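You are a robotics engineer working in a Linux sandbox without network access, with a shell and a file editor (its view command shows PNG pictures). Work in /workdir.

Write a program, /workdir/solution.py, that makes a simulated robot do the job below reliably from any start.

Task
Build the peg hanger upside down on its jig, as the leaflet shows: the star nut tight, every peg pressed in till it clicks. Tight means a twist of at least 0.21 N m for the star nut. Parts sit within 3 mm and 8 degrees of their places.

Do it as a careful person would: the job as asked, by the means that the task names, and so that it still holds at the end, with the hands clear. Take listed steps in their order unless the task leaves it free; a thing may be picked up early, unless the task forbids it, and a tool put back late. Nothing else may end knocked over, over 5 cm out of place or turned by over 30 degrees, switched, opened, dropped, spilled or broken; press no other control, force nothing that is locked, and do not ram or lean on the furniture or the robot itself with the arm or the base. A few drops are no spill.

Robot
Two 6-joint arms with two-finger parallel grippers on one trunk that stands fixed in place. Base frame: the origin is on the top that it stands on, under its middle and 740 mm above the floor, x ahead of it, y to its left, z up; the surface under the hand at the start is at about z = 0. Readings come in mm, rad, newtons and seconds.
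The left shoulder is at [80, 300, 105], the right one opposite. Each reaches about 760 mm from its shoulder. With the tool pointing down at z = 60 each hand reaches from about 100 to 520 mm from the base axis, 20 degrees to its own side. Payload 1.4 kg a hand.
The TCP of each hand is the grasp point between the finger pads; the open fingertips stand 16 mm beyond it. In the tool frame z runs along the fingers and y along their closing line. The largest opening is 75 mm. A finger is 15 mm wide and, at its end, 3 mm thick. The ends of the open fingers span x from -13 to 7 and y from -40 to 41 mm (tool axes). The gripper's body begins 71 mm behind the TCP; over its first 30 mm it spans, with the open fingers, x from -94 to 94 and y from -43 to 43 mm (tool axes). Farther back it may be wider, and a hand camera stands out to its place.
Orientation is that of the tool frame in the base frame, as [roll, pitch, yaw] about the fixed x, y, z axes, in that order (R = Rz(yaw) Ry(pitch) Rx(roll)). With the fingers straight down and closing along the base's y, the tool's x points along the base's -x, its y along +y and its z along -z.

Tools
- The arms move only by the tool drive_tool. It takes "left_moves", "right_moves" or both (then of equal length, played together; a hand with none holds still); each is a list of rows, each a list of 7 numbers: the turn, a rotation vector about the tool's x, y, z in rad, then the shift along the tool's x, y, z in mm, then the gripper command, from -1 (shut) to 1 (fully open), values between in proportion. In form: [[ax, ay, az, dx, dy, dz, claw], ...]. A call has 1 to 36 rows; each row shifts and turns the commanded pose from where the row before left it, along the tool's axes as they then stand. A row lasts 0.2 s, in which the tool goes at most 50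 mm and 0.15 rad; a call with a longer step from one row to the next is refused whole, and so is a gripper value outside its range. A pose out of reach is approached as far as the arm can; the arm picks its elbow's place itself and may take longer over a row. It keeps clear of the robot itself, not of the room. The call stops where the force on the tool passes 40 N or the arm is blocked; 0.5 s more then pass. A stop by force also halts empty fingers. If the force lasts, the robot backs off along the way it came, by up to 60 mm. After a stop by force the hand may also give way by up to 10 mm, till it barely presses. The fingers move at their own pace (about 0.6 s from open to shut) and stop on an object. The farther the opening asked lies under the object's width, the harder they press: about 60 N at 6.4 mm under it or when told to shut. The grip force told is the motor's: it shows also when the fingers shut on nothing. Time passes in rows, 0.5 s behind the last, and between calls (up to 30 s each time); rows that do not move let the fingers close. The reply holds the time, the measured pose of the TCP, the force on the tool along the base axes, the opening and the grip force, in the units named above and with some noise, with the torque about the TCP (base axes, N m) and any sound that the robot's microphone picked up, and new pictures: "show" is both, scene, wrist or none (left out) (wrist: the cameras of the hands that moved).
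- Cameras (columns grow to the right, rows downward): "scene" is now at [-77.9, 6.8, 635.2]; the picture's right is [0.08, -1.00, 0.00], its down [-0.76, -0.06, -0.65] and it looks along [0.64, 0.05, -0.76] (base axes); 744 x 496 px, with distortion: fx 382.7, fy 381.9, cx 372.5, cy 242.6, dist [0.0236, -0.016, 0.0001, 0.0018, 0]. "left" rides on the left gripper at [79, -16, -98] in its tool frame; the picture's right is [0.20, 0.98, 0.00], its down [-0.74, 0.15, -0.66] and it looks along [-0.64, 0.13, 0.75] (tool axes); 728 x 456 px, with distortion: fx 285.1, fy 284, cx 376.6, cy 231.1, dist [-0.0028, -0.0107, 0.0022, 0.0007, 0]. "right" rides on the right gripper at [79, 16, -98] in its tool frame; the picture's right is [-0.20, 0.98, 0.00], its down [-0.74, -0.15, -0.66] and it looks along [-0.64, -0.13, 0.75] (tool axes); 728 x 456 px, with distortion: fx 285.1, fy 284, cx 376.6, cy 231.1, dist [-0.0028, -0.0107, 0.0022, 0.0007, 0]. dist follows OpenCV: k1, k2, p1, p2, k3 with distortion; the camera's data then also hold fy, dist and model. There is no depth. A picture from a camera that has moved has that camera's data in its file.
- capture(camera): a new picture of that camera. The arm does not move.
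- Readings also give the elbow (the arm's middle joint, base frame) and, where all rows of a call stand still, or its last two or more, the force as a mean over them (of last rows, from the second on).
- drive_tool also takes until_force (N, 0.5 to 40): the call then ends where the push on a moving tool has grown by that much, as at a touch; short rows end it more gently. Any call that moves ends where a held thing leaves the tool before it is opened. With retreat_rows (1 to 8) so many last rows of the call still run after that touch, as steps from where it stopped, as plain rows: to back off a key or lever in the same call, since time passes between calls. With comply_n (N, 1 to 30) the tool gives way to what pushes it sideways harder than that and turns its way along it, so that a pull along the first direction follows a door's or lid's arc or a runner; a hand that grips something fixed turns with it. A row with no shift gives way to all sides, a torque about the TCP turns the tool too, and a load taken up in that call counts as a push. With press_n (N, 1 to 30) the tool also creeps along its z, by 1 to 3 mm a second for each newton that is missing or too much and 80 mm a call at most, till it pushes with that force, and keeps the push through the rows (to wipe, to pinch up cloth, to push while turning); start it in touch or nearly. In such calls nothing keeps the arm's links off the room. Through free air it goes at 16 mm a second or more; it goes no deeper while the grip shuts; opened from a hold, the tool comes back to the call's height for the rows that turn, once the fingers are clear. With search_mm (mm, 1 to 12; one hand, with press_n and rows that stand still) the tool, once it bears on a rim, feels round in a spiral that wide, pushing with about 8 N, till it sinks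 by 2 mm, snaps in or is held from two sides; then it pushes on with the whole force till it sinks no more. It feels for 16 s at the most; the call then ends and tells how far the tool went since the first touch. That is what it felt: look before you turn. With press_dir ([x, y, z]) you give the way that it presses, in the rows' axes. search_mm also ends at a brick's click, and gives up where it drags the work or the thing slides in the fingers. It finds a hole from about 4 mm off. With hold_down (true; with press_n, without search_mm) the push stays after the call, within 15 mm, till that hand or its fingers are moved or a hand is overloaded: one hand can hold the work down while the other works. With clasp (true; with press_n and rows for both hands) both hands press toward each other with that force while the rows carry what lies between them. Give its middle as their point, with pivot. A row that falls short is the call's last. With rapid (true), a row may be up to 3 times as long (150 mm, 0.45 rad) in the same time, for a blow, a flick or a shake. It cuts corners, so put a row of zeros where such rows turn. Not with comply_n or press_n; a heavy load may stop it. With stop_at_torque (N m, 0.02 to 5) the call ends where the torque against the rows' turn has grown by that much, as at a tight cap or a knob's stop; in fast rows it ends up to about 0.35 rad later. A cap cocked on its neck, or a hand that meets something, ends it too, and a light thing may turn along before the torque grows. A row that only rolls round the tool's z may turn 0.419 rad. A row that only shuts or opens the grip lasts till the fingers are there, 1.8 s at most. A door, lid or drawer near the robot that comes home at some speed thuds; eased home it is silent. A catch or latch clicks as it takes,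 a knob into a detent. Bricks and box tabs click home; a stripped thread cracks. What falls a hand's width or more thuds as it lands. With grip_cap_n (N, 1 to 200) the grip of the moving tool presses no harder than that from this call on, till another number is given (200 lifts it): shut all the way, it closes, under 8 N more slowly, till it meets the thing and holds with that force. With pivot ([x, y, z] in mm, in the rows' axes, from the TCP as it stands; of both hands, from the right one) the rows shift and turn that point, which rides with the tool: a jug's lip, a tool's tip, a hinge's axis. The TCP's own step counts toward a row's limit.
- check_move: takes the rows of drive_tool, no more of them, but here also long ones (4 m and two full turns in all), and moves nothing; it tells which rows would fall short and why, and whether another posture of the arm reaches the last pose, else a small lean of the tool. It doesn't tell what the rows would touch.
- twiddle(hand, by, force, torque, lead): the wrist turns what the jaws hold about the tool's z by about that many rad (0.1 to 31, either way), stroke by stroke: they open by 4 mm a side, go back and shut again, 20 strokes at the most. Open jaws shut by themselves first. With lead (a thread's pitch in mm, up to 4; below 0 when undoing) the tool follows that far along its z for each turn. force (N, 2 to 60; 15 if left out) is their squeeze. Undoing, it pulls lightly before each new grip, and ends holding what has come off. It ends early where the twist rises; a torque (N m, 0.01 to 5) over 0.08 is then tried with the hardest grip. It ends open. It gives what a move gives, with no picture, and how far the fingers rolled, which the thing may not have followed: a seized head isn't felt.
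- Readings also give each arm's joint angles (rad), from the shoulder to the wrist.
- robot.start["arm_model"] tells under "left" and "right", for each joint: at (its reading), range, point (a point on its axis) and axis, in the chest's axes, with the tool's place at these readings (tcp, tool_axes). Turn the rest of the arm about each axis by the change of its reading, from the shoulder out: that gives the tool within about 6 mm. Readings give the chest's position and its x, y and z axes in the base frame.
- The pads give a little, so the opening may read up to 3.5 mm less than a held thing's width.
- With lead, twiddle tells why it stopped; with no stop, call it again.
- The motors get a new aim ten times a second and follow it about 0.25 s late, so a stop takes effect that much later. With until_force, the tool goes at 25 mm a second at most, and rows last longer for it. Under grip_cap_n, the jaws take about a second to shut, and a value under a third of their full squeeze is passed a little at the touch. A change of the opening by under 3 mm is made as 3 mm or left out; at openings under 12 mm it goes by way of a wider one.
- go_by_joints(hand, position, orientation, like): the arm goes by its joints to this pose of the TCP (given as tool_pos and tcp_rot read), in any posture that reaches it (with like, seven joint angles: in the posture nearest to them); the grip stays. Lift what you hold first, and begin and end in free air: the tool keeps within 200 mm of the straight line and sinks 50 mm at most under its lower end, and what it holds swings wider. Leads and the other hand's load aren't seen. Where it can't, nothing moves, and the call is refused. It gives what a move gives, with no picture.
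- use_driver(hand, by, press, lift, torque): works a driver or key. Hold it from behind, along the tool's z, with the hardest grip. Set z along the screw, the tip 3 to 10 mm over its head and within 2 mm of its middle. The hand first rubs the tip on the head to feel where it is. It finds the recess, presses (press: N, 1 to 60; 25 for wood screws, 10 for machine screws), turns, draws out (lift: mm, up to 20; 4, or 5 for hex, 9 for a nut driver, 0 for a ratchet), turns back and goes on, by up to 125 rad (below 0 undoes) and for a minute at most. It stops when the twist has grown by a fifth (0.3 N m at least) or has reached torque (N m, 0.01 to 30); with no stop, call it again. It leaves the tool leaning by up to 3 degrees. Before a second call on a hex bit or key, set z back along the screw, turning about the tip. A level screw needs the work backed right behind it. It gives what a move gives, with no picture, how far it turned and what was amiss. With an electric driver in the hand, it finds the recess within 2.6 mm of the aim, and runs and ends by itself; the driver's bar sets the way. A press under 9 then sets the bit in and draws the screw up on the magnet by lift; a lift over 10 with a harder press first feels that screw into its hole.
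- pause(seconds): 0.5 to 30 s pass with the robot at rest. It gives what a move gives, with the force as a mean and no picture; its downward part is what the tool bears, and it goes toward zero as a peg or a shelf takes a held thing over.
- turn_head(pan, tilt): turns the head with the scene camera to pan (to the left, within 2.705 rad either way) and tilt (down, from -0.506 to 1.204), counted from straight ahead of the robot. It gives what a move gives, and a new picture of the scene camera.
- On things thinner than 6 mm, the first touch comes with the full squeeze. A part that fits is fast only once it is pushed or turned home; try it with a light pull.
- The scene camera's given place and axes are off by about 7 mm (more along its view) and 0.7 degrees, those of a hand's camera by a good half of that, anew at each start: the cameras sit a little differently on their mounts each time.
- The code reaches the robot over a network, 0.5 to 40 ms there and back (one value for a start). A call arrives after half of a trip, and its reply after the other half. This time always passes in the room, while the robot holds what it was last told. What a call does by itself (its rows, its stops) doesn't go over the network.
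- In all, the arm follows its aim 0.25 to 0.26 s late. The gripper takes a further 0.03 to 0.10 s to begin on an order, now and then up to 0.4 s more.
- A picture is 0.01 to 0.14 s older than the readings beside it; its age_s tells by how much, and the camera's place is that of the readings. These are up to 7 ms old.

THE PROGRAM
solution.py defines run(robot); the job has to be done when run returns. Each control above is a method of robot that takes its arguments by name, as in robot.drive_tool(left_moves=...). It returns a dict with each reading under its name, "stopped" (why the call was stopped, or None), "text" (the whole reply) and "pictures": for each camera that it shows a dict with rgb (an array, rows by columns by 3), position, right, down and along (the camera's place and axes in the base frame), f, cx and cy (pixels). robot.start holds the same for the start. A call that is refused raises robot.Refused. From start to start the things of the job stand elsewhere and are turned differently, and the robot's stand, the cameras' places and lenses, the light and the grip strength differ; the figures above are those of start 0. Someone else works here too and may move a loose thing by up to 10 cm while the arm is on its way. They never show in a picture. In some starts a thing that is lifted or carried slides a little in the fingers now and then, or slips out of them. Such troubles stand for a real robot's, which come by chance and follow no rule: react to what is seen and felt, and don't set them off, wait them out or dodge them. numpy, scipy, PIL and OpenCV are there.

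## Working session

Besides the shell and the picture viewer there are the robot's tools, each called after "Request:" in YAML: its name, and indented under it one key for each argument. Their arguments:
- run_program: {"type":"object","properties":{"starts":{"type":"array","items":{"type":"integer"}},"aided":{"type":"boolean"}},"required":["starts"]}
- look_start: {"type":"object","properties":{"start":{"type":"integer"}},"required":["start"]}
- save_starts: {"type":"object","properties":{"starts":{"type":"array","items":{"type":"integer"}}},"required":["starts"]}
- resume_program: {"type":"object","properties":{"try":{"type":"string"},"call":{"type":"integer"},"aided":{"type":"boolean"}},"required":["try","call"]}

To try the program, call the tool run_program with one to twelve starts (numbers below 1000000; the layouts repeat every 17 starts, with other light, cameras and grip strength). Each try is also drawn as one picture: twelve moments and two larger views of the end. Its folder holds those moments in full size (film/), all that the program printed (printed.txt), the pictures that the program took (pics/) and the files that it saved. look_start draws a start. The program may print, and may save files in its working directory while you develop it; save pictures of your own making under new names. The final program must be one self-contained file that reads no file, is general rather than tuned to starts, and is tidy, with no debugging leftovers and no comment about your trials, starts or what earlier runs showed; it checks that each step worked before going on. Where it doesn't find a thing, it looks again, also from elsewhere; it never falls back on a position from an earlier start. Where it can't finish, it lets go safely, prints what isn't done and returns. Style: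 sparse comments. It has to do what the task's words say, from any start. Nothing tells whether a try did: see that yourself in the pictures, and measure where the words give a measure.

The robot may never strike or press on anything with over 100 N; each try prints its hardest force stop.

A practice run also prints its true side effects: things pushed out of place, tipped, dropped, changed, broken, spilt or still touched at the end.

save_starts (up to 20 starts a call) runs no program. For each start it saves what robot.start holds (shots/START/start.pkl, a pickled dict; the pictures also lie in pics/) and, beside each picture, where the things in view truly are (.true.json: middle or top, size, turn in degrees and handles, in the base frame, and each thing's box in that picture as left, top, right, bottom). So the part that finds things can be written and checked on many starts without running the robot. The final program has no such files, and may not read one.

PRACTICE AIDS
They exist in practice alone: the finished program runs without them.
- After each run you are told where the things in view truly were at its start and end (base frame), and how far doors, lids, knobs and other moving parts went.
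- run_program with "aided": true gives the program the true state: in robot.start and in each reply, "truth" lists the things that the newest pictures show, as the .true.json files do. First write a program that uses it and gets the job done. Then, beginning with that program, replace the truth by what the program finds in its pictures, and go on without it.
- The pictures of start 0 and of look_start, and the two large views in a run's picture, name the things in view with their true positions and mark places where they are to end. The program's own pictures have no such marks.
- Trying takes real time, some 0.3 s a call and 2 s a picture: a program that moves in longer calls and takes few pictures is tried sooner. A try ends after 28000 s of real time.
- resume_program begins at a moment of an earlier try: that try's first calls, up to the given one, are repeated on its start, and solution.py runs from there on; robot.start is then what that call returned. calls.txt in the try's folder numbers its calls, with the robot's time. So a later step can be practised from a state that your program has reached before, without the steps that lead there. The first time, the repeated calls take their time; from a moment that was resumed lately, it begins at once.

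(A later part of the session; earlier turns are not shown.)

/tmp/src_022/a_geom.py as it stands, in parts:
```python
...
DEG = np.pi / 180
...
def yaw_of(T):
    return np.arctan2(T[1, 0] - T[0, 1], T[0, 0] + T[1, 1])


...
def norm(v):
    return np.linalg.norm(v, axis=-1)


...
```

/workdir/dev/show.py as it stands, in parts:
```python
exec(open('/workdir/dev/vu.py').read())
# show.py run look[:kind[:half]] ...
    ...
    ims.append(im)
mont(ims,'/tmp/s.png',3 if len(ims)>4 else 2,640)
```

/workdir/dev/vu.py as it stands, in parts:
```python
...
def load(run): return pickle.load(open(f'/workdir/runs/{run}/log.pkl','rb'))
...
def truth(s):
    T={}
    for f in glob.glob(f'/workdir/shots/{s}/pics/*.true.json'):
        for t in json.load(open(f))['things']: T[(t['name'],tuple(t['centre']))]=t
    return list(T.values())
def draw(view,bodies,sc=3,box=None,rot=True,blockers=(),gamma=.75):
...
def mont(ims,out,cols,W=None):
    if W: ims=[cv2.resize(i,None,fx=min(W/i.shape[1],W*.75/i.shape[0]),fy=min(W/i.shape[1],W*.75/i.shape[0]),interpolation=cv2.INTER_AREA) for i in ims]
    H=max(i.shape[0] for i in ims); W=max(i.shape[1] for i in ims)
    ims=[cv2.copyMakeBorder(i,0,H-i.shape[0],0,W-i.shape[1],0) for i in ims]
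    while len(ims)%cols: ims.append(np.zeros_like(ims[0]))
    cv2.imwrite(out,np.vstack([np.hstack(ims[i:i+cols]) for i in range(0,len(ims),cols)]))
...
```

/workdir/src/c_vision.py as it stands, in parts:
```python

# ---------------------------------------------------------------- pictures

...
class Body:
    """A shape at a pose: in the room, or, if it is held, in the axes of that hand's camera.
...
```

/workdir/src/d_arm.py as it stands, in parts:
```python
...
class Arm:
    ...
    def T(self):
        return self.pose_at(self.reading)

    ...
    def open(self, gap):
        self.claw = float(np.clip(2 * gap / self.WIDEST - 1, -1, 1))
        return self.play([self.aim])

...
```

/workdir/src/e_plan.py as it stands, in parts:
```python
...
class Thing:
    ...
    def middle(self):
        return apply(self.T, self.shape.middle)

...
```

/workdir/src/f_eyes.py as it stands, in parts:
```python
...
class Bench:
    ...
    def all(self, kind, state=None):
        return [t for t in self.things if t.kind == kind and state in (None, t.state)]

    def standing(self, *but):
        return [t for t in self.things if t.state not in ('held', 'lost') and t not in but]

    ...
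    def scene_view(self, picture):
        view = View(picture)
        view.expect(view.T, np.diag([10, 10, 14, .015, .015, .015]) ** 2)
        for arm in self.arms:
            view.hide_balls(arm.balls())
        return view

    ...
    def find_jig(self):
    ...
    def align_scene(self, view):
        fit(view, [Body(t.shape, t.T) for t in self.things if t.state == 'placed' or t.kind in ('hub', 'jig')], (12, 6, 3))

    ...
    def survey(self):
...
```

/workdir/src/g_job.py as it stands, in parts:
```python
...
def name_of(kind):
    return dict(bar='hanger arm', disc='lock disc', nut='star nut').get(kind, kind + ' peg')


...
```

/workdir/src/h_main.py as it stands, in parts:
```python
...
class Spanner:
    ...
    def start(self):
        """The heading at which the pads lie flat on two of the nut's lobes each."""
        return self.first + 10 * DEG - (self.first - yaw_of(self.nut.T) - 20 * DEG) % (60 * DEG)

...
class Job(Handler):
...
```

Request:
run_program:
  starts: [34,35,36,37,38,39,40,41,42,43,44,45]

```text
start 34: the program ran to its end; ended at 15 s after 8 calls; force stops 0; side effects: none; picture: runs/024_start34/film.png
truly, at the start (base frame, mm): hanger arm middle [262.0, 235.0, 9.0], turned 8.0 degrees; hanger arm middle [332.0, 318.0, 9.0], turned 25.0 degrees; hanger arm middle [323.0, 397.0, 9.0], turned -178.0 degrees; hanger arm middle [254.0, 465.0, 9.0], turned -10.0 degrees; lock disc middle [459.0, 315.0, 9.0], turned -89.0 degrees; large yellow peg middle [167.0, -239.0, 43.0], turned -92.0 degrees; small red peg middle [169.0, -187.0, 34.0], turned -92.0 degrees; large yellow peg middle [221.0, -189.0, 43.0], turned -92.0 degrees; small red peg middle [165.0, -290.0, 34.0], turned -92.0 degrees; large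 yellow peg middle [273.0, -191.0, 43.0], turned -92.0 degrees; small red peg middle [219.0, -241.0, 34.0], turned -92.0 degrees; large yellow peg middle [269.0, -295.0, 43.0], turned -92.0 degrees; small red peg middle [271.0, -243.0, 34.0], turned -92.0 degrees; star nut middle [405.0, -138.0, 17.0], turned -66.0 degrees; green peg middle [217.0, -293.0, 39.0], turned -92.0 degrees; peg stand middle [219.0, -241.0, 8.0], turned -92.0 degrees
truly, at the end (base frame, mm): hanger arm middle [262.0, 235.0, 9.0], turned 8.0 degrees; hanger arm middle [332.0, 318.0, 9.0], turned 25.0 degrees; hanger arm middle [323.0, 397.0, 9.0], turned -178.0 degrees; hanger arm middle [254.0, 465.0, 9.0], turned -10.0 degrees; lock disc middle [459.0, 315.0, 9.0], turned -89.0 degrees; large yellow peg middle [167.0, -239.0, 43.0], turned -92.0 degrees; small red peg middle [169.0, -187.0, 34.0], turned -92.0 degrees; large yellow peg middle [221.0, -189.0, 43.0], turned -92.0 degrees; small red peg middle [165.0, -290.0, 34.0], turned -92.0 degrees; large yellow peg middle [273.0, -191.0, 43.0], turned -92.0 degrees; small red peg middle [219.0, -241.0, 34.0], turned -92.0 degrees; large yellow peg middle [269.0, -295.0, 43.0], turned -92.0 degrees; small red peg middle [271.0, -243.0, 34.0], turned -92.0 degrees; star nut middle [405.0, -138.0, 17.0], turned -66.0 degrees; green peg middle [217.0, -293.0, 39.0], turned -92.0 degrees; peg stand middle [219.0, -241.0, 8.0], turned -92.0 degrees

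start 35: the program ran to its end; ended at 15 s after 8 calls; force stops 0; side effects: none; picture: runs/024_start35/film.png
truly, at the start (base frame, mm): hanger arm middle [280.0, 257.0, 9.0], turned -30.0 degrees; hanger arm middle [345.0, 337.0, 9.0], turned 10.0 degrees; hanger arm middle [333.0, 390.0, 9.0], turned 175.0 degrees; hanger arm middle [392.0, 463.0, 9.0], turned -14.0 degrees; lock disc middle [567.0, 253.0, 9.0], turned -100.0 degrees; large yellow peg middle [229.0, -221.0, 43.0], turned -102.0 degrees; small red peg middle [240.0, -170.0, 34.0], turned -102.0 degrees; large yellow peg middle [290.0, -181.0, 43.0], turned -102.0 degrees; small red peg middle [218.0, -272.0, 34.0], turned -102.0 degrees; large yellow peg middle [341.0, -192.0, 43.0], turned -102.0 degrees; small red peg middle [280.0, -232.0, 34.0], turned -102.0 degrees; large yellow peg middle [320.0, -293.0, 43.0], turned -102.0 degrees; small red peg middle [331.0, -243.0, 34.0], turned -102.0 degrees; star nut middle [413.0, -256.0, 17.0], turned -87.0 degrees; green peg middle [269.0, -283.0, 39.0], turned -102.0 degrees; peg stand middle [280.0, -232.0, 8.0], turned -102.0 degrees
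truly, at the end (base frame, mm): hanger arm middle [280.0, 257.0, 9.0], turned -30.0 degrees; hanger arm middle [345.0, 337.0, 9.0], turned 10.0 degrees; hanger arm middle [333.0, 390.0, 9.0], turned 175.0 degrees; hanger arm middle [392.0, 463.0, 9.0], turned -14.0 degrees; lock disc middle [567.0, 253.0, 9.0], turned -100.0 degrees; large yellow peg middle [229.0, -221.0, 43.0], turned -102.0 degrees; small red peg middle [240.0, -170.0, 34.0], turned -102.0 degrees; large yellow peg middle [290.0, -181.0, 43.0], turned -102.0 degrees; small red peg middle [218.0, -272.0, 34.0], turned -102.0 degrees; large yellow peg middle [341.0, -192.0, 43.0], turned -102.0 degrees; small red peg middle [280.0, -232.0, 34.0], turned -102.0 degrees; large yellow peg middle [320.0, -293.0, 43.0], turned -102.0 degrees; small red peg middle [331.0, -243.0, 34.0], turned -102.0 degrees; star nut middle [413.0, -256.0, 17.0], turned -87.0 degrees; green peg middle [269.0, -283.0, 39.0], turned -102.0 degrees; peg stand middle [280.0, -232.0, 8.0], turned -102.0 degrees

start 36: the program ran to its end; ended at 15 s after 8 calls; force stops 0; side effects: none; picture: runs/024_start36/film.png
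truly, at the start (base frame, mm): hanger arm middle [422.0, 352.0, 9.0], turned 6.0 degrees; hanger arm middle [261.0, 424.0, 9.0], turned -1.0 degrees; hanger arm middle [223.0, 468.0, 9.0], turned -178.0 degrees; hanger arm middle [307.0, 577.0, 9.0], turned 27.0 degrees; lock disc middle [475.0, 436.0, 9.0], turned -106.0 degrees; large yellow peg middle [163.0, -115.0, 43.0], turned -111.0 degrees; small red peg middle [182.0, -67.0, 34.0], turned -111.0 degrees; large yellow peg middle [230.0, -85.0, 43.0], turned -111.0 degrees; small red peg middle [144.0, -164.0, 34.0], turned -111.0 degrees; large yellow peg middle [279.0, -104.0, 43.0], turned -111.0 degrees; small red peg middle [212.0, -134.0, 34.0], turned -111.0 degrees; large yellow peg middle [241.0, -201.0, 43.0], turned -111.0 degrees; small red peg middle [260.0, -152.0, 34.0], turned -111.0 degrees; star nut middle [492.0, -132.0, 17.0], turned -81.0 degrees; green peg middle [193.0, -182.0, 39.0], turned -111.0 degrees; hanger hub middle [320.0, 150.0, 72.0], turned -45.0 degrees
truly, at the end (base frame, mm): hanger arm middle [422.0, 352.0, 9.0], turned 6.0 degrees; hanger arm middle [261.0, 424.0, 9.0], turned -1.0 degrees; hanger arm middle [223.0, 468.0, 9.0], turned -178.0 degrees; hanger arm middle [307.0, 577.0, 9.0], turned 27.0 degrees; lock disc middle [475.0, 436.0, 9.0], turned -106.0 degrees; large yellow peg middle [163.0, -115.0, 43.0], turned -111.0 degrees; small red peg middle [182.0, -67.0, 34.0], turned -111.0 degrees; large yellow peg middle [230.0, -85.0, 43.0], turned -111.0 degrees; small red peg middle [144.0, -164.0, 34.0], turned -111.0 degrees; large yellow peg middle [279.0, -104.0, 43.0], turned -111.0 degrees; small red peg middle [212.0, -134.0, 34.0], turned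 -111.0 degrees; large yellow peg middle [241.0, -201.0, 43.0], turned -111.0 degrees; small red peg middle [260.0, -152.0, 34.0], turned -111.0 degrees; star nut middle [492.0, -132.0, 17.0], turned -81.0 degrees; green peg middle [193.0, -182.0, 39.0], turned -111.0 degrees; hanger hub middle [320.0, 150.0, 72.0], turned -45.0 degrees

start 37: the program ran to its end; ended at 15 s after 8 calls; force stops 0; side effects: none; picture: runs/024_start37/film.png
truly, at the start (base frame, mm): hanger arm middle [319.0, -109.0, 9.0], turned 2.0 degrees; hanger arm middle [334.0, 24.0, 9.0], turned -1.0 degrees; hanger arm middle [334.0, 79.0, 9.0], turned 178.0 degrees; hanger arm middle [308.0, 180.0, 9.0], turned 0.0 degrees; lock disc middle [460.0, -62.0, 9.0], turned -110.0 degrees; large yellow peg middle [253.0, -540.0, 43.0], turned -80.0 degrees; small red peg middle [243.0, -489.0, 34.0], turned -80.0 degrees; large yellow peg middle [295.0, -479.0, 43.0], turned -80.0 degrees; small red peg middle [262.0, -591.0, 34.0], turned -80.0 degrees; large yellow peg middle [346.0, -470.0, 43.0], turned -80.0 degrees; small red peg middle [304.0, -530.0, 34.0], turned -80.0 degrees; large yellow peg middle [364.0, -572.0, 43.0], turned -80.0 degrees; small red peg middle [355.0, -521.0, 34.0], turned -80.0 degrees; star nut middle [491.0, -453.0, 17.0], turned -107.0 degrees; green peg middle [313.0, -582.0, 39.0], turned -80.0 degrees; peg stand middle [304.0, -530.0, 8.0], turned -80.0 degrees
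truly, at the end (base frame, mm): hanger arm middle [319.0, -109.0, 9.0], turned 2.0 degrees; hanger arm middle [334.0, 24.0, 9.0], turned -1.0 degrees; hanger arm middle [334.0, 79.0, 9.0], turned 178.0 degrees; hanger arm middle [308.0, 180.0, 9.0], turned 0.0 degrees; lock disc middle [460.0, -62.0, 9.0], turned -110.0 degrees; large yellow peg middle [253.0, -540.0, 43.0], turned -80.0 degrees; small red peg middle [243.0, -489.0, 34.0], turned -80.0 degrees; large yellow peg middle [295.0, -479.0, 43.0], turned -80.0 degrees; small red peg middle [262.0, -591.0, 34.0], turned -80.0 degrees; large yellow peg middle [346.0, -470.0, 43.0], turned -80.0 degrees; small red peg middle [304.0, -530.0, 34.0], turned -80.0 degrees; large yellow peg middle [364.0, -572.0, 43.0], turned -80.0 degrees; small red peg middle [355.0, -521.0, 34.0], turned -80.0 degrees; star nut middle [491.0, -453.0, 17.0], turned -107.0 degrees; green peg middle [313.0, -582.0, 39.0], turned -80.0 degrees; hanger hub middle [320.0, -250.0, 72.0], turned -45.0 degrees

start 38: the program ran to its end; ended at 15 s after 8 calls; force stops 0; side effects: none; picture: runs/024_start38/film.png
truly, at the start (base frame, mm): hanger arm middle [276.0, 231.0, 9.0], turned -4.0 degrees; hanger arm middle [271.0, 300.0, 9.0], turned 26.0 degrees; hanger arm middle [311.0, 391.0, 9.0], turned -170.0 degrees; hanger arm middle [303.0, 484.0, 9.0], turned 23.0 degrees; lock disc middle [466.0, 240.0, 9.0], turned -64.0 degrees; large yellow peg middle [169.0, -272.0, 43.0], turned -72.0 degrees; small red peg middle [153.0, -222.0, 34.0], turned -72.0 degrees; large yellow peg middle [203.0, -207.0, 43.0], turned -72.0 degrees; small red peg middle [185.0, -321.0, 34.0], turned -72.0 degrees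; large yellow peg middle [253.0, -191.0, 43.0], turned -72.0 degrees; small red peg middle [219.0, -256.0, 34.0], turned -72.0 degrees; large yellow peg middle [284.0, -290.0, 43.0], turned -72.0 degrees; small red peg middle [268.0, -240.0, 34.0], turned -72.0 degrees; star nut middle [418.0, -255.0, 17.0], turned -73.0 degrees; green peg middle [234.0, -306.0, 39.0], turned -72.0 degrees; peg stand middle [219.0, -256.0, 8.0], turned -72.0 degrees
truly, at the end (base frame, mm): hanger arm middle [276.0, 231.0, 9.0], turned -4.0 degrees; hanger arm middle [271.0, 300.0, 9.0], turned 26.0 degrees; hanger arm middle [311.0, 391.0, 9.0], turned -170.0 degrees; hanger arm middle [303.0, 484.0, 9.0], turned 23.0 degrees; lock disc middle [466.0, 240.0, 9.0], turned -64.0 degrees; large yellow peg middle [169.0, -272.0, 43.0], turned -72.0 degrees; small red peg middle [153.0, -222.0, 34.0], turned -72.0 degrees; large yellow peg middle [203.0, -207.0, 43.0], turned -72.0 degrees; small red peg middle [185.0, -321.0, 34.0], turned -72.0 degrees; large yellow peg middle [253.0, -191.0, 43.0], turned -72.0 degrees; small red peg middle [219.0, -256.0, 34.0], turned -72.0 degrees; large yellow peg middle [284.0, -290.0, 43.0], turned -72.0 degrees; small red peg middle [268.0, -240.0, 34.0], turned -72.0 degrees; star nut middle [418.0, -255.0, 17.0], turned -73.0 degrees; green peg middle [234.0, -306.0, 39.0], turned -72.0 degrees; peg stand middle [219.0, -256.0, 8.0], turned -72.0 degrees

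start 39: the program ran to its end; ended at 15 s after 8 calls; force stops 0; side effects: none; picture: runs/024_start39/film.png
truly, at the start (base frame, mm): hanger arm middle [208.0, 150.0, 9.0], turned 3.0 degrees; hanger arm middle [216.0, 213.0, 9.0], turned -3.0 degrees; hanger arm middle [319.0, 277.0, 9.0], turned 174.0 degrees; hanger arm middle [338.0, 383.0, 9.0], turned 0.0 degrees; lock disc middle [454.0, 196.0, 9.0], turned -90.0 degrees; large yellow peg middle [250.0, -336.0, 43.0], turned -72.0 degrees; small red peg middle [234.0, -286.0, 34.0], turned -72.0 degrees; large yellow peg middle [284.0, -271.0, 43.0], turned -72.0 degrees; small red peg middle [265.0, -385.0, 34.0], turned -72.0 degrees; large yellow peg middle [333.0, -255.0, 43.0], turned -72.0 degrees; small red peg middle [299.0, -320.0, 34.0], turned -72.0 degrees; large yellow peg middle [365.0, -354.0, 43.0], turned -72.0 degrees; small red peg middle [349.0, -305.0, 34.0], turned -72.0 degrees; star nut middle [459.0, -256.0, 17.0], turned -108.0 degrees; green peg middle [315.0, -370.0, 39.0], turned -72.0 degrees; peg stand middle [299.0, -320.0, 8.0], turned -72.0 degrees
truly, at the end (base frame, mm): hanger arm middle [208.0, 150.0, 9.0], turned 3.0 degrees; hanger arm middle [319.0, 277.0, 9.0], turned 174.0 degrees; hanger arm middle [338.0, 383.0, 9.0], turned 0.0 degrees; lock disc middle [454.0, 196.0, 9.0], turned -90.0 degrees; large yellow peg middle [250.0, -336.0, 43.0], turned -72.0 degrees; small red peg middle [234.0, -286.0, 34.0], turned -72.0 degrees; large yellow peg middle [284.0, -271.0, 43.0], turned -72.0 degrees; small red peg middle [265.0, -385.0, 34.0], turned -72.0 degrees; large yellow peg middle [333.0, -255.0, 43.0], turned -72.0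 degrees; small red peg middle [299.0, -320.0, 34.0], turned -72.0 degrees; large yellow peg middle [365.0, -354.0, 43.0], turned -72.0 degrees; small red peg middle [349.0, -305.0, 34.0], turned -72.0 degrees; star nut middle [459.0, -256.0, 17.0], turned -108.0 degrees; green peg middle [315.0, -370.0, 39.0], turned -72.0 degrees; peg stand middle [299.0, -320.0, 8.0], turned -72.0 degrees; hanger hub middle [320.0, -50.0, 72.0], turned -45.0 degrees

start 40: the program ran to its end; ended at 15 s after 8 calls; force stops 0; side effects: none; picture: runs/024_start40/film.png
truly, at the start (base frame, mm): hanger arm middle [281.0, 243.0, 9.0], turned -3.0 degrees; hanger arm middle [240.0, 293.0, 9.0], turned -9.0 degrees; hanger arm middle [273.0, 380.0, 9.0], turned 170.0 degrees; hanger arm middle [229.0, 466.0, 9.0], turned -17.0 degrees; lock disc middle [466.0, 314.0, 9.0], turned -110.0 degrees; large yellow peg middle [245.0, -226.0, 43.0], turned -55.0 degrees; small red peg middle [215.0, -184.0, 34.0], turned -55.0 degrees; large yellow peg middle [258.0, -154.0, 43.0], turned -55.0 degrees; small red peg middle [275.0, -269.0, 34.0], turned -55.0 degrees; large yellow peg middle [300.0, -124.0, 43.0], turned -55.0 degrees; small red peg middle [288.0, -196.0, 34.0], turned -55.0 degrees; large yellow peg middle [360.0, -209.0, 43.0], turned -55.0 degrees; small red peg middle [330.0, -166.0, 34.0], turned -55.0 degrees; star nut middle [532.0, -146.0, 17.0], turned -79.0 degrees; green peg middle [318.0, -239.0, 39.0], turned -55.0 degrees; peg stand middle [288.0, -196.0, 8.0], turned -55.0 degrees
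truly, at the end (base frame, mm): hanger arm middle [281.0, 243.0, 9.0], turned -3.0 degrees; hanger arm middle [240.0, 293.0, 9.0], turned -9.0 degrees; hanger arm middle [273.0, 380.0, 9.0], turned 170.0 degrees; hanger arm middle [229.0, 466.0, 9.0], turned -17.0 degrees; lock disc middle [466.0, 314.0, 9.0], turned -110.0 degrees; large yellow peg middle [245.0, -226.0, 43.0], turned -55.0 degrees; small red peg middle [215.0, -184.0, 34.0], turned -55.0 degrees; large yellow peg middle [258.0, -154.0, 43.0], turned -55.0 degrees; small red peg middle [275.0, -269.0, 34.0], turned -55.0 degrees; large yellow peg middle [300.0, -124.0, 43.0], turned -55.0 degrees; small red peg middle [288.0, -196.0, 34.0], turned -55.0 degrees; large yellow peg middle [360.0, -209.0, 43.0], turned -55.0 degrees; small red peg middle [330.0, -166.0, 34.0], turned -55.0 degrees; star nut middle [532.0, -146.0, 17.0], turned -79.0 degrees; green peg middle [318.0, -239.0, 39.0], turned -55.0 degrees; peg stand middle [288.0, -196.0, 8.0], turned -55.0 degrees

start 41: the program ran to its end; ended at 15 s after 8 calls; force stops 0; side effects: none; picture: runs/024_start41/film.png
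truly, at the start (base frame, mm): hanger arm middle [216.0, 136.0, 9.0], turned -3.0 degrees; hanger arm middle [248.0, 187.0, 9.0], turned -9.0 degrees; hanger arm middle [364.0, 300.0, 9.0], turned -177.0 degrees; hanger arm middle [356.0, 367.0, 9.0], turned 13.0 degrees; lock disc middle [469.0, 203.0, 9.0], turned -119.0 degrees; large yellow peg middle [267.0, -288.0, 43.0], turned -111.0 degrees; small red peg middle [286.0, -240.0, 34.0], turned -111.0 degrees; large yellow peg middle [335.0, -259.0, 43.0], turned -111.0 degrees; small red peg middle [248.0, -337.0, 34.0], turned -111.0 degrees; large yellow peg middle [383.0, -277.0, 43.0], turned -111.0 degrees; small red peg middle [316.0, -307.0, 34.0], turned -111.0 degrees; large yellow peg middle [345.0, -374.0, 43.0], turned -111.0 degrees; small red peg middle [364.0, -326.0, 34.0], turned -111.0 degrees; star nut middle [498.0, -335.0, 17.0], turned -64.0 degrees; green peg middle [297.0, -356.0, 39.0], turned -111.0 degrees; peg stand middle [316.0, -307.0, 8.0], turned -111.0 degrees
truly, at the end (base frame, mm): hanger arm middle [216.0, 136.0, 9.0], turned -3.0 degrees; hanger arm middle [364.0, 300.0, 9.0], turned -177.0 degrees; hanger arm middle [356.0, 367.0, 9.0], turned 13.0 degrees; lock disc middle [469.0, 203.0, 9.0], turned -119.0 degrees; large yellow peg middle [267.0, -288.0, 43.0], turned -111.0 degrees; small red peg middle [286.0, -240.0, 34.0], turned -111.0 degrees; large yellow peg middle [335.0, -259.0, 43.0], turned -111.0 degrees; small red peg middle [248.0, -337.0, 34.0], turned -111.0 degrees; large yellow peg middle [383.0, -277.0, 43.0], turned -111.0 degrees; small red peg middle [316.0, -307.0, 34.0], turned -111.0 degrees; large yellow peg middle [345.0, -374.0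, 43.0], turned -111.0 degrees; small red peg middle [364.0, -326.0, 34.0], turned -111.0 degrees; star nut middle [498.0, -335.0, 17.0], turned -64.0 degrees; green peg middle [297.0, -356.0, 39.0], turned -111.0 degrees; peg stand middle [316.0, -307.0, 8.0], turned -111.0 degrees; hanger hub middle [320.0, -50.0, 72.0], turned -45.0 degrees

start 42: the program ran to its end; ended at 15 s after 8 calls; force stops 0; side effects: none; picture: runs/024_start42/film.png
truly, at the start (base frame, mm): hanger arm middle [311.0, 229.0, 9.0], turned -11.0 degrees; hanger arm middle [397.0, 297.0, 9.0], turned 0.0 degrees; hanger arm middle [221.0, 354.0, 9.0], turned 153.0 degrees; hanger arm middle [312.0, 477.0, 9.0], turned -21.0 degrees; lock disc middle [542.0, 284.0, 9.0], turned -115.0 degrees; large yellow peg middle [182.0, -275.0, 43.0], turned -103.0 degrees; small red peg middle [194.0, -225.0, 34.0], turned -103.0 degrees; large yellow peg middle [245.0, -237.0, 43.0], turned -103.0 degrees; small red peg middle [171.0, -326.0, 34.0], turned -103.0 degrees; large yellow peg middle [296.0, -248.0, 43.0], turned -103.0 degrees; small red peg middle [233.0, -287.0, 34.0], turned -103.0 degrees; large yellow peg middle [272.0, -350.0, 43.0], turned -103.0 degrees; small red peg middle [284.0, -299.0, 34.0], turned -103.0 degrees; star nut middle [465.0, -114.0, 17.0], turned -110.0 degrees; green peg middle [221.0, -338.0, 39.0], turned -103.0 degrees; peg stand middle [233.0, -287.0, 8.0], turned -103.0 degrees
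truly, at the end (base frame, mm): hanger arm middle [311.0, 229.0, 9.0], turned -11.0 degrees; hanger arm middle [397.0, 297.0, 9.0], turned 0.0 degrees; hanger arm middle [312.0, 477.0, 9.0], turned -21.0 degrees; lock disc middle [542.0, 284.0, 9.0], turned -115.0 degrees; large yellow peg middle [182.0, -275.0, 43.0], turned -103.0 degrees; small red peg middle [194.0, -225.0, 34.0], turned -103.0 degrees; large yellow peg middle [245.0, -237.0, 43.0], turned -103.0 degrees; small red peg middle [171.0, -326.0, 34.0], turned -103.0 degrees; large yellow peg middle [296.0, -248.0, 43.0], turned -103.0 degrees; small red peg middle [233.0, -287.0, 34.0], turned -103.0 degrees; large yellow peg middle [272.0, -350.0, 43.0], turned -103.0 degrees; small red peg middle [284.0, -299.0, 34.0], turned -103.0 degrees; star nut middle [465.0, -114.0, 17.0], turned -110.0 degrees; green peg middle [221.0, -338.0, 39.0], turned -103.0 degrees; peg stand middle [233.0, -287.0, 8.0], turned -103.0 degrees; hanger hub middle [320.0, 50.0, 72.0], turned -45.0 degrees

start 43: the program ran to its end; ended at 15 s after 8 calls; force stops 0; side effects: none; picture: runs/024_start43/film.png
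truly, at the start (base frame, mm): hanger arm middle [322.0, 336.0, 9.0], turned -12.0 degrees; hanger arm middle [352.0, 430.0, 9.0], turned -15.0 degrees; hanger arm middle [253.0, 484.0, 9.0], turned 177.0 degrees; hanger arm middle [302.0, 554.0, 9.0], turned -8.0 degrees; lock disc middle [501.0, 410.0, 9.0], turned -89.0 degrees; large yellow peg middle [179.0, -103.0, 43.0], turned -123.0 degrees; small red peg middle [207.0, -59.0, 34.0], turned -123.0 degrees; large yellow peg middle [251.0, -88.0, 43.0], turned -123.0 degrees; small red peg middle [151.0, -147.0, 34.0], turned -123.0 degrees; large yellow peg middle [295.0, -116.0, 43.0], turned -123.0 degrees; small red peg middle [223.0, -131.0, 34.0], turned -123.0 degrees; large yellow peg middle [238.0, -203.0, 43.0], turned -123.0 degrees; small red peg middle [266.0, -160.0, 34.0], turned -123.0 degrees; star nut middle [445.0, -40.0, 17.0], turned -128.0 degrees; green peg middle [195.0, -175.0, 39.0], turned -123.0 degrees; peg stand middle [223.0, -131.0, 8.0], turned -123.0 degrees
truly, at the end (base frame, mm): hanger arm middle [322.0, 336.0, 9.0], turned -12.0 degrees; hanger arm middle [352.0, 430.0, 9.0], turned -15.0 degrees; hanger arm middle [253.0, 484.0, 9.0], turned 177.0 degrees; hanger arm middle [302.0, 554.0, 9.0], turned -8.0 degrees; large yellow peg middle [179.0, -103.0, 43.0], turned -123.0 degrees; small red peg middle [207.0, -59.0, 34.0], turned -123.0 degrees; large yellow peg middle [251.0, -88.0, 43.0], turned -123.0 degrees; small red peg middle [151.0, -147.0, 34.0], turned -123.0 degrees; large yellow peg middle [295.0, -116.0, 43.0], turned -123.0 degrees; small red peg middle [223.0, -131.0, 34.0], turned -123.0 degrees; large yellow peg middle [238.0, -203.0, 43.0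], turned -123.0 degrees; small red peg middle [266.0, -160.0, 34.0], turned -123.0 degrees; star nut middle [445.0, -40.0, 17.0], turned -128.0 degrees; green peg middle [195.0, -175.0, 39.0], turned -123.0 degrees; hanger hub middle [320.0, 150.0, 72.0], turned -45.0 degrees; peg stand middle [223.0, -131.0, 8.0], turned -123.0 degrees

start 44: the program ran to its end; ended at 15 s after 8 calls; force stops 0; side effects: none; picture: runs/024_start44/film.png
truly, at the start (base frame, mm): hanger arm middle [290.0, 259.0, 9.0], turned 4.0 degrees; hanger arm middle [289.0, 316.0, 9.0], turned -10.0 degrees; hanger arm middle [310.0, 393.0, 9.0], turned 174.0 degrees; hanger arm middle [374.0, 459.0, 9.0], turned 15.0 degrees; lock disc middle [484.0, 345.0, 9.0], turned -86.0 degrees; large yellow peg middle [196.0, -252.0, 43.0], turned -112.0 degrees; small red peg middle [215.0, -204.0, 34.0], turned -112.0 degrees; large yellow peg middle [264.0, -223.0, 43.0], turned -112.0 degrees; small red peg middle [177.0, -300.0, 34.0], turned -112.0 degrees; large yellow peg middle [312.0, -242.0, 43.0], turned -112.0 degrees; small red peg middle [245.0, -271.0, 34.0], turned -112.0 degrees; large yellow peg middle [274.0, -339.0, 43.0], turned -112.0 degrees; small red peg middle [293.0, -290.0, 34.0], turned -112.0 degrees; star nut middle [442.0, -178.0, 17.0], turned -112.0 degrees; green peg middle [226.0, -319.0, 39.0], turned -112.0 degrees; peg stand middle [245.0, -271.0, 8.0], turned -112.0 degrees
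truly, at the end (base frame, mm): hanger arm middle [290.0, 259.0, 9.0], turned 4.0 degrees; hanger arm middle [289.0, 316.0, 9.0], turned -10.0 degrees; hanger arm middle [310.0, 393.0, 9.0], turned 174.0 degrees; hanger arm middle [374.0, 459.0, 9.0], turned 15.0 degrees; lock disc middle [484.0, 345.0, 9.0], turned -86.0 degrees; large yellow peg middle [196.0, -252.0, 43.0], turned -112.0 degrees; small red peg middle [215.0, -204.0, 34.0], turned -112.0 degrees; large yellow peg middle [264.0, -223.0, 43.0], turned -112.0 degrees; small red peg middle [177.0, -300.0, 34.0], turned -112.0 degrees; large yellow peg middle [312.0, -242.0, 43.0], turned -112.0 degrees; small red peg middle [245.0, -271.0, 34.0], turned -112.0 degrees; large yellow peg middle [274.0, -339.0, 43.0], turned -112.0 degrees; small red peg middle [293.0, -290.0, 34.0], turned -112.0 degrees; star nut middle [442.0, -178.0, 17.0], turned -112.0 degrees; green peg middle [226.0, -319.0, 39.0], turned -112.0 degrees; peg stand middle [245.0, -271.0, 8.0], turned -112.0 degrees

start 45: the program ran to its end; ended at 15 s after 8 calls; force stops 0; side effects: none; picture: runs/024_start45/film.png
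truly, at the start (base frame, mm): hanger arm middle [326.0, 223.0, 9.0], turned -9.0 degrees; hanger arm middle [306.0, 289.0, 9.0], turned -11.0 degrees; hanger arm middle [215.0, 372.0, 9.0], turned -156.0 degrees; hanger arm middle [427.0, 439.0, 9.0], turned -14.0 degrees; lock disc middle [476.0, 241.0, 9.0], turned -97.0 degrees; large yellow peg middle [188.0, -249.0, 43.0], turned -127.0 degrees; small red peg middle [220.0, -208.0, 34.0], turned -127.0 degrees; large yellow peg middle [261.0, -239.0, 43.0], turned -127.0 degrees; small red peg middle [157.0, -291.0, 34.0], turned -127.0 degrees; large yellow peg middle [303.0, -271.0, 43.0], turned -127.0 degrees; small red peg middle [230.0, -281.0, 34.0], turned -127.0 degrees; large yellow peg middle [240.0, -354.0, 43.0], turned -127.0 degrees; small red peg middle [271.0, -312.0, 34.0], turned -127.0 degrees; star nut middle [442.0, -276.0, 17.0], turned -97.0 degrees; green peg middle [199.0, -322.0, 39.0], turned -127.0 degrees; peg stand middle [230.0, -281.0, 8.0], turned -127.0 degrees
truly, at the end (base frame, mm): hanger arm middle [326.0, 223.0, 9.0], turned -9.0 degrees; hanger arm middle [306.0, 289.0, 9.0], turned -11.0 degrees; hanger arm middle [215.0, 372.0, 9.0], turned -156.0 degrees; hanger arm middle [427.0, 439.0, 9.0], turned -14.0 degrees; lock disc middle [476.0, 241.0, 9.0], turned -97.0 degrees; large yellow peg middle [188.0, -249.0, 43.0], turned -127.0 degrees; small red peg middle [220.0, -208.0, 34.0], turned -127.0 degrees; large yellow peg middle [261.0, -239.0, 43.0], turned -127.0 degrees; small red peg middle [157.0, -291.0, 34.0], turned -127.0 degrees; large yellow peg middle [303.0, -271.0, 43.0], turned -127.0 degrees; small red peg middle [230.0, -281.0, 34.0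], turned -127.0 degrees; large yellow peg middle [240.0, -354.0, 43.0], turned -127.0 degrees; small red peg middle [271.0, -312.0, 34.0], turned -127.0 degrees; star nut middle [442.0, -276.0, 17.0], turned -97.0 degrees; green peg middle [199.0, -322.0, 39.0], turned -127.0 degrees; peg stand middle [230.0, -281.0, 8.0], turned -127.0 degrees
```

Request:
run_program:
  starts: [46,47,48,49,50]

```text
start 46: the program ran to its end; ended at 15 s after 8 calls; force stops 0; side effects: none; picture: runs/025_start46/film.png
truly, at the start (base frame, mm): hanger arm middle [207.0, 128.0, 9.0], turned -27.0 degrees; hanger arm middle [333.0, 216.0, 9.0], turned 1.0 degrees; hanger arm middle [396.0, 273.0, 9.0], turned -175.0 degrees; hanger arm middle [427.0, 346.0, 9.0], turned 30.0 degrees; lock disc middle [492.0, 129.0, 9.0], turned -98.0 degrees; large yellow peg middle [271.0, -283.0, 43.0], turned -92.0 degrees; small red peg middle [273.0, -231.0, 34.0], turned -92.0 degrees; large yellow peg middle [325.0, -232.0, 43.0], turned -92.0 degrees; small red peg middle [270.0, -335.0, 34.0], turned -92.0 degrees; large yellow peg middle [377.0, -234.0, 43.0], turned -92.0 degrees; small red peg middle [323.0, -284.0, 34.0], turned -92.0 degrees; large yellow peg middle [374.0, -338.0, 43.0], turned -92.0 degrees; small red peg middle [375.0, -286.0, 34.0], turned -92.0 degrees; star nut middle [516.0, -292.0, 17.0], turned -53.0 degrees; green peg middle [322.0, -336.0, 39.0], turned -92.0 degrees; peg stand middle [323.0, -284.0, 8.0], turned -92.0 degrees
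truly, at the end (base frame, mm): hanger arm middle [207.0, 128.0, 9.0], turned -27.0 degrees; hanger arm middle [333.0, 216.0, 9.0], turned 1.0 degrees; hanger arm middle [396.0, 273.0, 9.0], turned -175.0 degrees; hanger arm middle [427.0, 346.0, 9.0], turned 30.0 degrees; lock disc middle [492.0, 129.0, 9.0], turned -98.0 degrees; large yellow peg middle [271.0, -283.0, 43.0], turned -92.0 degrees; small red peg middle [273.0, -231.0, 34.0], turned -92.0 degrees; large yellow peg middle [325.0, -232.0, 43.0], turned -92.0 degrees; small red peg middle [270.0, -335.0, 34.0], turned -92.0 degrees; large yellow peg middle [377.0, -234.0, 43.0], turned -92.0 degrees; small red peg middle [323.0, -284.0, 34.0], turned -92.0 degrees; large yellow peg middle [374.0, -338.0, 43.0], turned -92.0 degrees; small red peg middle [375.0, -286.0, 34.0], turned -92.0 degrees; star nut middle [516.0, -292.0, 17.0], turned -53.0 degrees; green peg middle [322.0, -336.0, 39.0], turned -92.0 degrees; peg stand middle [323.0, -284.0, 8.0], turned -92.0 degrees

start 47: the program ran to its end; ended at 15 s after 8 calls; force stops 0; side effects: none; picture: runs/025_start47/film.png
truly, at the start (base frame, mm): hanger arm middle [237.0, 224.0, 9.0], turned 25.0 degrees; hanger arm middle [325.0, 297.0, 9.0], turned -4.0 degrees; hanger arm middle [291.0, 360.0, 9.0], turned -164.0 degrees; hanger arm middle [417.0, 458.0, 9.0], turned -16.0 degrees; lock disc middle [475.0, 279.0, 9.0], turned -59.0 degrees; large yellow peg middle [265.0, -278.0, 43.0], turned -114.0 degrees; small red peg middle [286.0, -230.0, 34.0], turned -114.0 degrees; large yellow peg middle [333.0, -251.0, 43.0], turned -114.0 degrees; small red peg middle [244.0, -325.0, 34.0], turned -114.0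 degrees; large yellow peg middle [381.0, -272.0, 43.0], turned -114.0 degrees; small red peg middle [312.0, -299.0, 34.0], turned -114.0 degrees; large yellow peg middle [339.0, -367.0, 43.0], turned -114.0 degrees; small red peg middle [360.0, -320.0, 34.0], turned -114.0 degrees; star nut middle [485.0, -187.0, 17.0], turned -66.0 degrees; green peg middle [292.0, -346.0, 39.0], turned -114.0 degrees; peg stand middle [312.0, -299.0, 8.0], turned -114.0 degrees
truly, at the end (base frame, mm): hanger arm middle [237.0, 224.0, 9.0], turned 25.0 degrees; hanger arm middle [325.0, 297.0, 9.0], turned -4.0 degrees; hanger arm middle [291.0, 360.0, 9.0], turned -164.0 degrees; hanger arm middle [417.0, 458.0, 9.0], turned -16.0 degrees; lock disc middle [475.0, 279.0, 9.0], turned -59.0 degrees; large yellow peg middle [265.0, -278.0, 43.0], turned -114.0 degrees; small red peg middle [286.0, -230.0, 34.0], turned -114.0 degrees; large yellow peg middle [333.0, -251.0, 43.0], turned -114.0 degrees; small red peg middle [244.0, -325.0, 34.0], turned -114.0 degrees; large yellow peg middle [381.0, -272.0, 43.0], turned -114.0 degrees; small red peg middle [312.0, -299.0, 34.0], turned -114.0 degrees; large yellow peg middle [339.0, -367.0, 43.0], turned -114.0 degrees; small red peg middle [360.0, -320.0, 34.0], turned -114.0 degrees; star nut middle [485.0, -187.0, 17.0], turned -66.0 degrees; green peg middle [292.0, -346.0, 39.0], turned -114.0 degrees; peg stand middle [312.0, -299.0, 8.0], turned -114.0 degrees

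start 48: the program ran to its end; ended at 15 s after 8 calls; force stops 0; side effects: none; picture: runs/025_start48/film.png
truly, at the start (base frame, mm): hanger arm middle [298.0, 239.0, 9.0], turned -30.0 degrees; hanger arm middle [279.0, 327.0, 9.0], turned 7.0 degrees; hanger arm middle [306.0, 401.0, 9.0], turned -178.0 degrees; hanger arm middle [376.0, 467.0, 9.0], turned 15.0 degrees; lock disc middle [483.0, 237.0, 9.0], turned -74.0 degrees; large yellow peg middle [164.0, -148.0, 43.0], turned -98.0 degrees; small red peg middle [171.0, -97.0, 34.0], turned -98.0 degrees; large yellow peg middle [223.0, -104.0, 43.0], turned -98.0 degrees; small red peg middle [157.0, -200.0, 34.0], turned -98.0 degrees; large yellow peg middle [274.0, -110.0, 43.0], turned -98.0 degrees; small red peg middle [216.0, -155.0, 34.0], turned -98.0 degrees; large yellow peg middle [260.0, -213.0, 43.0], turned -98.0 degrees; small red peg middle [267.0, -162.0, 34.0], turned -98.0 degrees; star nut middle [492.0, -91.0, 17.0], turned -82.0 degrees; green peg middle [209.0, -207.0, 39.0], turned -98.0 degrees; peg stand middle [216.0, -155.0, 8.0], turned -98.0 degrees
truly, at the end (base frame, mm): hanger arm middle [298.0, 239.0, 9.0], turned -30.0 degrees; hanger arm middle [279.0, 327.0, 9.0], turned 7.0 degrees; hanger arm middle [306.0, 401.0, 9.0], turned -178.0 degrees; hanger arm middle [376.0, 467.0, 9.0], turned 15.0 degrees; lock disc middle [483.0, 237.0, 9.0], turned -74.0 degrees; large yellow peg middle [164.0, -148.0, 43.0], turned -98.0 degrees; small red peg middle [171.0, -97.0, 34.0], turned -98.0 degrees; large yellow peg middle [223.0, -104.0, 43.0], turned -98.0 degrees; small red peg middle [157.0, -200.0, 34.0], turned -98.0 degrees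; large yellow peg middle [274.0, -110.0, 43.0], turned -98.0 degrees; small red peg middle [216.0, -155.0, 34.0], turned -98.0 degrees; large yellow peg middle [260.0, -213.0, 43.0], turned -98.0 degrees; small red peg middle [267.0, -162.0, 34.0], turned -98.0 degrees; star nut middle [492.0, -91.0, 17.0], turned -82.0 degrees; green peg middle [209.0, -207.0, 39.0], turned -98.0 degrees; peg stand middle [216.0, -155.0, 8.0], turned -98.0 degrees

start 49: the program ran to its end; ended at 15 s after 8 calls; force stops 0; side effects: none; picture: runs/025_start49/film.png
truly, at the start (base frame, mm): hanger arm middle [523.0, 191.0, 9.0], turned -44.0 degrees; hanger arm middle [377.0, 271.0, 9.0], turned -39.0 degrees; hanger arm middle [636.0, 281.0, 9.0], turned 136.0 degrees; hanger arm middle [563.0, 241.0, 9.0], turned -39.0 degrees; lock disc middle [674.0, 125.0, 9.0], turned -131.0 degrees; large yellow peg middle [125.0, -61.0, 43.0], turned -102.0 degrees; small red peg middle [136.0, -10.0, 34.0], turned -102.0 degrees; large yellow peg middle [187.0, -20.0, 43.0], turned -102.0 degrees; small red peg middle [115.0, -112.0, 34.0], turned -102.0 degrees; large yellow peg middle [238.0, -31.0, 43.0], turned -102.0 degrees; small red peg middle [176.0, -71.0, 34.0], turned -102.0 degrees; large yellow peg middle [217.0, -133.0, 43.0], turned -102.0 degrees; small red peg middle [227.0, -82.0, 34.0], turned -102.0 degrees; star nut middle [257.0, -214.0, 17.0], turned -144.0 degrees; green peg middle [166.0, -122.0, 39.0], turned -102.0 degrees; hanger hub middle [332.0, 92.0, 72.0], turned -90.0 degrees
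truly, at the end (base frame, mm): hanger arm middle [523.0, 191.0, 9.0], turned -44.0 degrees; hanger arm middle [377.0, 271.0, 9.0], turned -39.0 degrees; hanger arm middle [636.0, 281.0, 9.0], turned 136.0 degrees; hanger arm middle [563.0, 241.0, 9.0], turned -39.0 degrees; lock disc middle [674.0, 125.0, 9.0], turned -131.0 degrees; large yellow peg middle [125.0, -61.0, 43.0], turned -102.0 degrees; small red peg middle [136.0, -10.0, 34.0], turned -102.0 degrees; large yellow peg middle [187.0, -20.0, 43.0], turned -102.0 degrees; small red peg middle [115.0, -112.0, 34.0], turned -102.0 degrees; large yellow peg middle [238.0, -31.0, 43.0], turned -102.0 degrees; small red peg middle [176.0, -71.0, 34.0], turned -102.0 degrees; large yellow peg middle [217.0, -133.0, 43.0], turned -102.0 degrees; small red peg middle [227.0, -82.0, 34.0], turned -102.0 degrees; star nut middle [257.0, -214.0, 17.0], turned -144.0 degrees; green peg middle [166.0, -122.0, 39.0], turned -102.0 degrees; hanger hub middle [332.0, 92.0, 72.0], turned -90.0 degrees

start 50: the program ran to its end; ended at 15 s after 8 calls; force stops 0; side effects: none; picture: runs/025_start50/film.png
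truly, at the start (base frame, mm): hanger arm middle [481.0, 301.0, 9.0], turned -68.0 degrees; hanger arm middle [542.0, 402.0, 9.0], turned -70.0 degrees; hanger arm middle [618.0, 433.0, 9.0], turned 140.0 degrees; hanger arm middle [687.0, 460.0, 9.0], turned -32.0 degrees; lock disc middle [739.0, 201.0, 9.0], turned -132.0 degrees; large yellow peg middle [186.0, 49.0, 43.0], turned -115.0 degrees; small red peg middle [208.0, 96.0, 34.0], turned -115.0 degrees; large yellow peg middle [255.0, 74.0, 43.0], turned -115.0 degrees; small red peg middle [164.0, 2.0, 34.0], turned -115.0 degrees; large yellow peg middle [302.0, 52.0, 43.0], turned -115.0 degrees; small red peg middle [233.0, 27.0, 34.0], turned -115.0 degrees; large yellow peg middle [258.0, -42.0, 43.0], turned -115.0 degrees; small red peg middle [280.0, 5.0, 34.0], turned -115.0 degrees; star nut middle [379.0, -105.0, 17.0], turned -131.0 degrees; green peg middle [211.0, -20.0, 39.0], turned -115.0 degrees; leaflet middle [579.0, -139.0, 133.0], turned -132.0 degrees
truly, at the end (base frame, mm): hanger arm middle [481.0, 301.0, 9.0], turned -68.0 degrees; hanger arm middle [542.0, 402.0, 9.0], turned -70.0 degrees; hanger arm middle [618.0, 433.0, 9.0], turned 140.0 degrees; lock disc middle [739.0, 201.0, 9.0], turned -132.0 degrees; large yellow peg middle [186.0, 49.0, 43.0], turned -115.0 degrees; small red peg middle [208.0, 96.0, 34.0], turned -115.0 degrees; large yellow peg middle [255.0, 74.0, 43.0], turned -115.0 degrees; small red peg middle [164.0, 2.0, 34.0], turned -115.0 degrees; large yellow peg middle [302.0, 52.0, 43.0], turned -115.0 degrees; small red peg middle [233.0, 27.0, 34.0], turned -115.0 degrees; large yellow peg middle [258.0, -42.0, 43.0], turned -115.0 degrees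; small red peg middle [280.0, 5.0, 34.0], turned -115.0 degrees; star nut middle [379.0, -105.0, 17.0], turned -131.0 degrees; green peg middle [211.0, -20.0, 39.0], turned -115.0 degrees; hanger hub middle [403.0, 163.0, 72.0], turned -90.0 degrees; peg stand middle [233.0, 27.0, 8.0], turned -115.0 degrees
```

```bash
cd /workdir; cat > dev/surv.py <<'E'
exec(open('/workdir/dev/vu.py').read())
# surv.py start... : offline survey on the saved head views
class Rep:
    class Refused(Exception): pass
    def __init__(s,n): s.V=pickle.load(open(glob.glob(f'/workdir/runs/02[45]_start{n}/views.pkl')[0],'rb')); s.start=s.V[0]; s.used=0
    def turn_head(s,pan,tilt): s.used+=1; return s.V[1+[(0,.87),(.5,.87),(-.5,.87),(0,1.15),(1.,.95),(-1.,.95)].index((pan,tilt))]
ims=[]
for n in map(int,sys.argv[1:]):
    r=Rep(n); job=Job(r); t0=time.time(); job.find_jig(); job.survey(); tr=truth(n%17); out=[]
    for t in job.things:
        if t.kind in('bar','disc','nut'):
            name=name_of(t.kind); d=min(norm(np.array(x['centre'][:2])-t.middle[:2]) for x in tr if x['name']==name)
            out.append(f"{t.kind[0]}{'?' if t.state=='lost' else round(d)}"+(f'{t.middle[:2].round()}' if d>25 and t.state!='lost' else ''))
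    L=job.all('leaflet')
    print(n,n%17,'views',r.used,*out,'leaf',*[(l.T[:2,3].round(),round(yaw_of(l.T)/DEG)) for l in L],round(time.time()-t0),flush=True)
    v=job.scene_view(r.V[1]['pictures']['scene']); job.align_scene(v)
    ims.append(draw(v,[Body(t.shape,t.T) for t in job.standing()],1,rot=False)[20:340,100:640])
mont(ims,'/tmp/s.png',3)
E
python dev/surv.py $(seq 34 50)
```

```text
34 0 views 2 b9 b9 b8 d9 n7 b8 leaf (array([562., 127.]), -1) 4
35 1 views 1 b8 b10 b11 b9 d10 n4 leaf (array([549., -62.]), -1) 2
36 2 views 6 b4 b5 d7 n6 b871[ 780. -443.] b? leaf (array([551.,  88.]), 5) 10
37 3 views 1 b15 b15 b14 b14 d15 n18 leaf (array([ 561., -142.]), -1) 2
38 4 views 1 b4 b6 b3 b7 d7 n15 leaf (array([572., -36.]), -1) 2
39 5 views 1 b4 b3 b4 b4 d3 n3 leaf (array([559., -32.]), -7) 2
40 6 views 6 b11 b10 b9 d11 n6 b? leaf (array([551., 102.]), 5) 9
41 7 views 1 b13 b13 b14 b16 d15 n14 leaf (array([556.,  10.]), -1) 2
42 8 views 2 b7 b5 b7 d7 n7 b5 leaf (array([554., -41.]), 10) 3
43 9 views 4 b6 b5 d5 n5 b6 b5 leaf (array([547., 145.]), -9) 5
44 10 views 1 b16 b16 b15 b15 d17 n20 leaf (array([584.,  45.]), 0) 2
45 11 views 2 b7 b8 b7 d5 n5 b8 leaf (array([573., -17.]), 1) 3
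46 12 views 1 b16 b16 b19 b17 d16 n14 leaf (array([558.,  67.]), 0) 2
47 13 views 1 b9 b10 b9 b9 d10 n7 leaf (array([553., 104.]), 2) 2
48 14 views 1 b8 b9 b9 b9 d9 n10 leaf (array([583., 163.]), -1) 2
49 15 views 2 b9 b9 b9 d10 n8 b283[463. -86.] leaf (array([477., -95.]), -50) 3
50 16 views 5 b13 b14 b14 d15 n13 b269[830. 688.] leaf (array([499., -85.]), -42) 6
```

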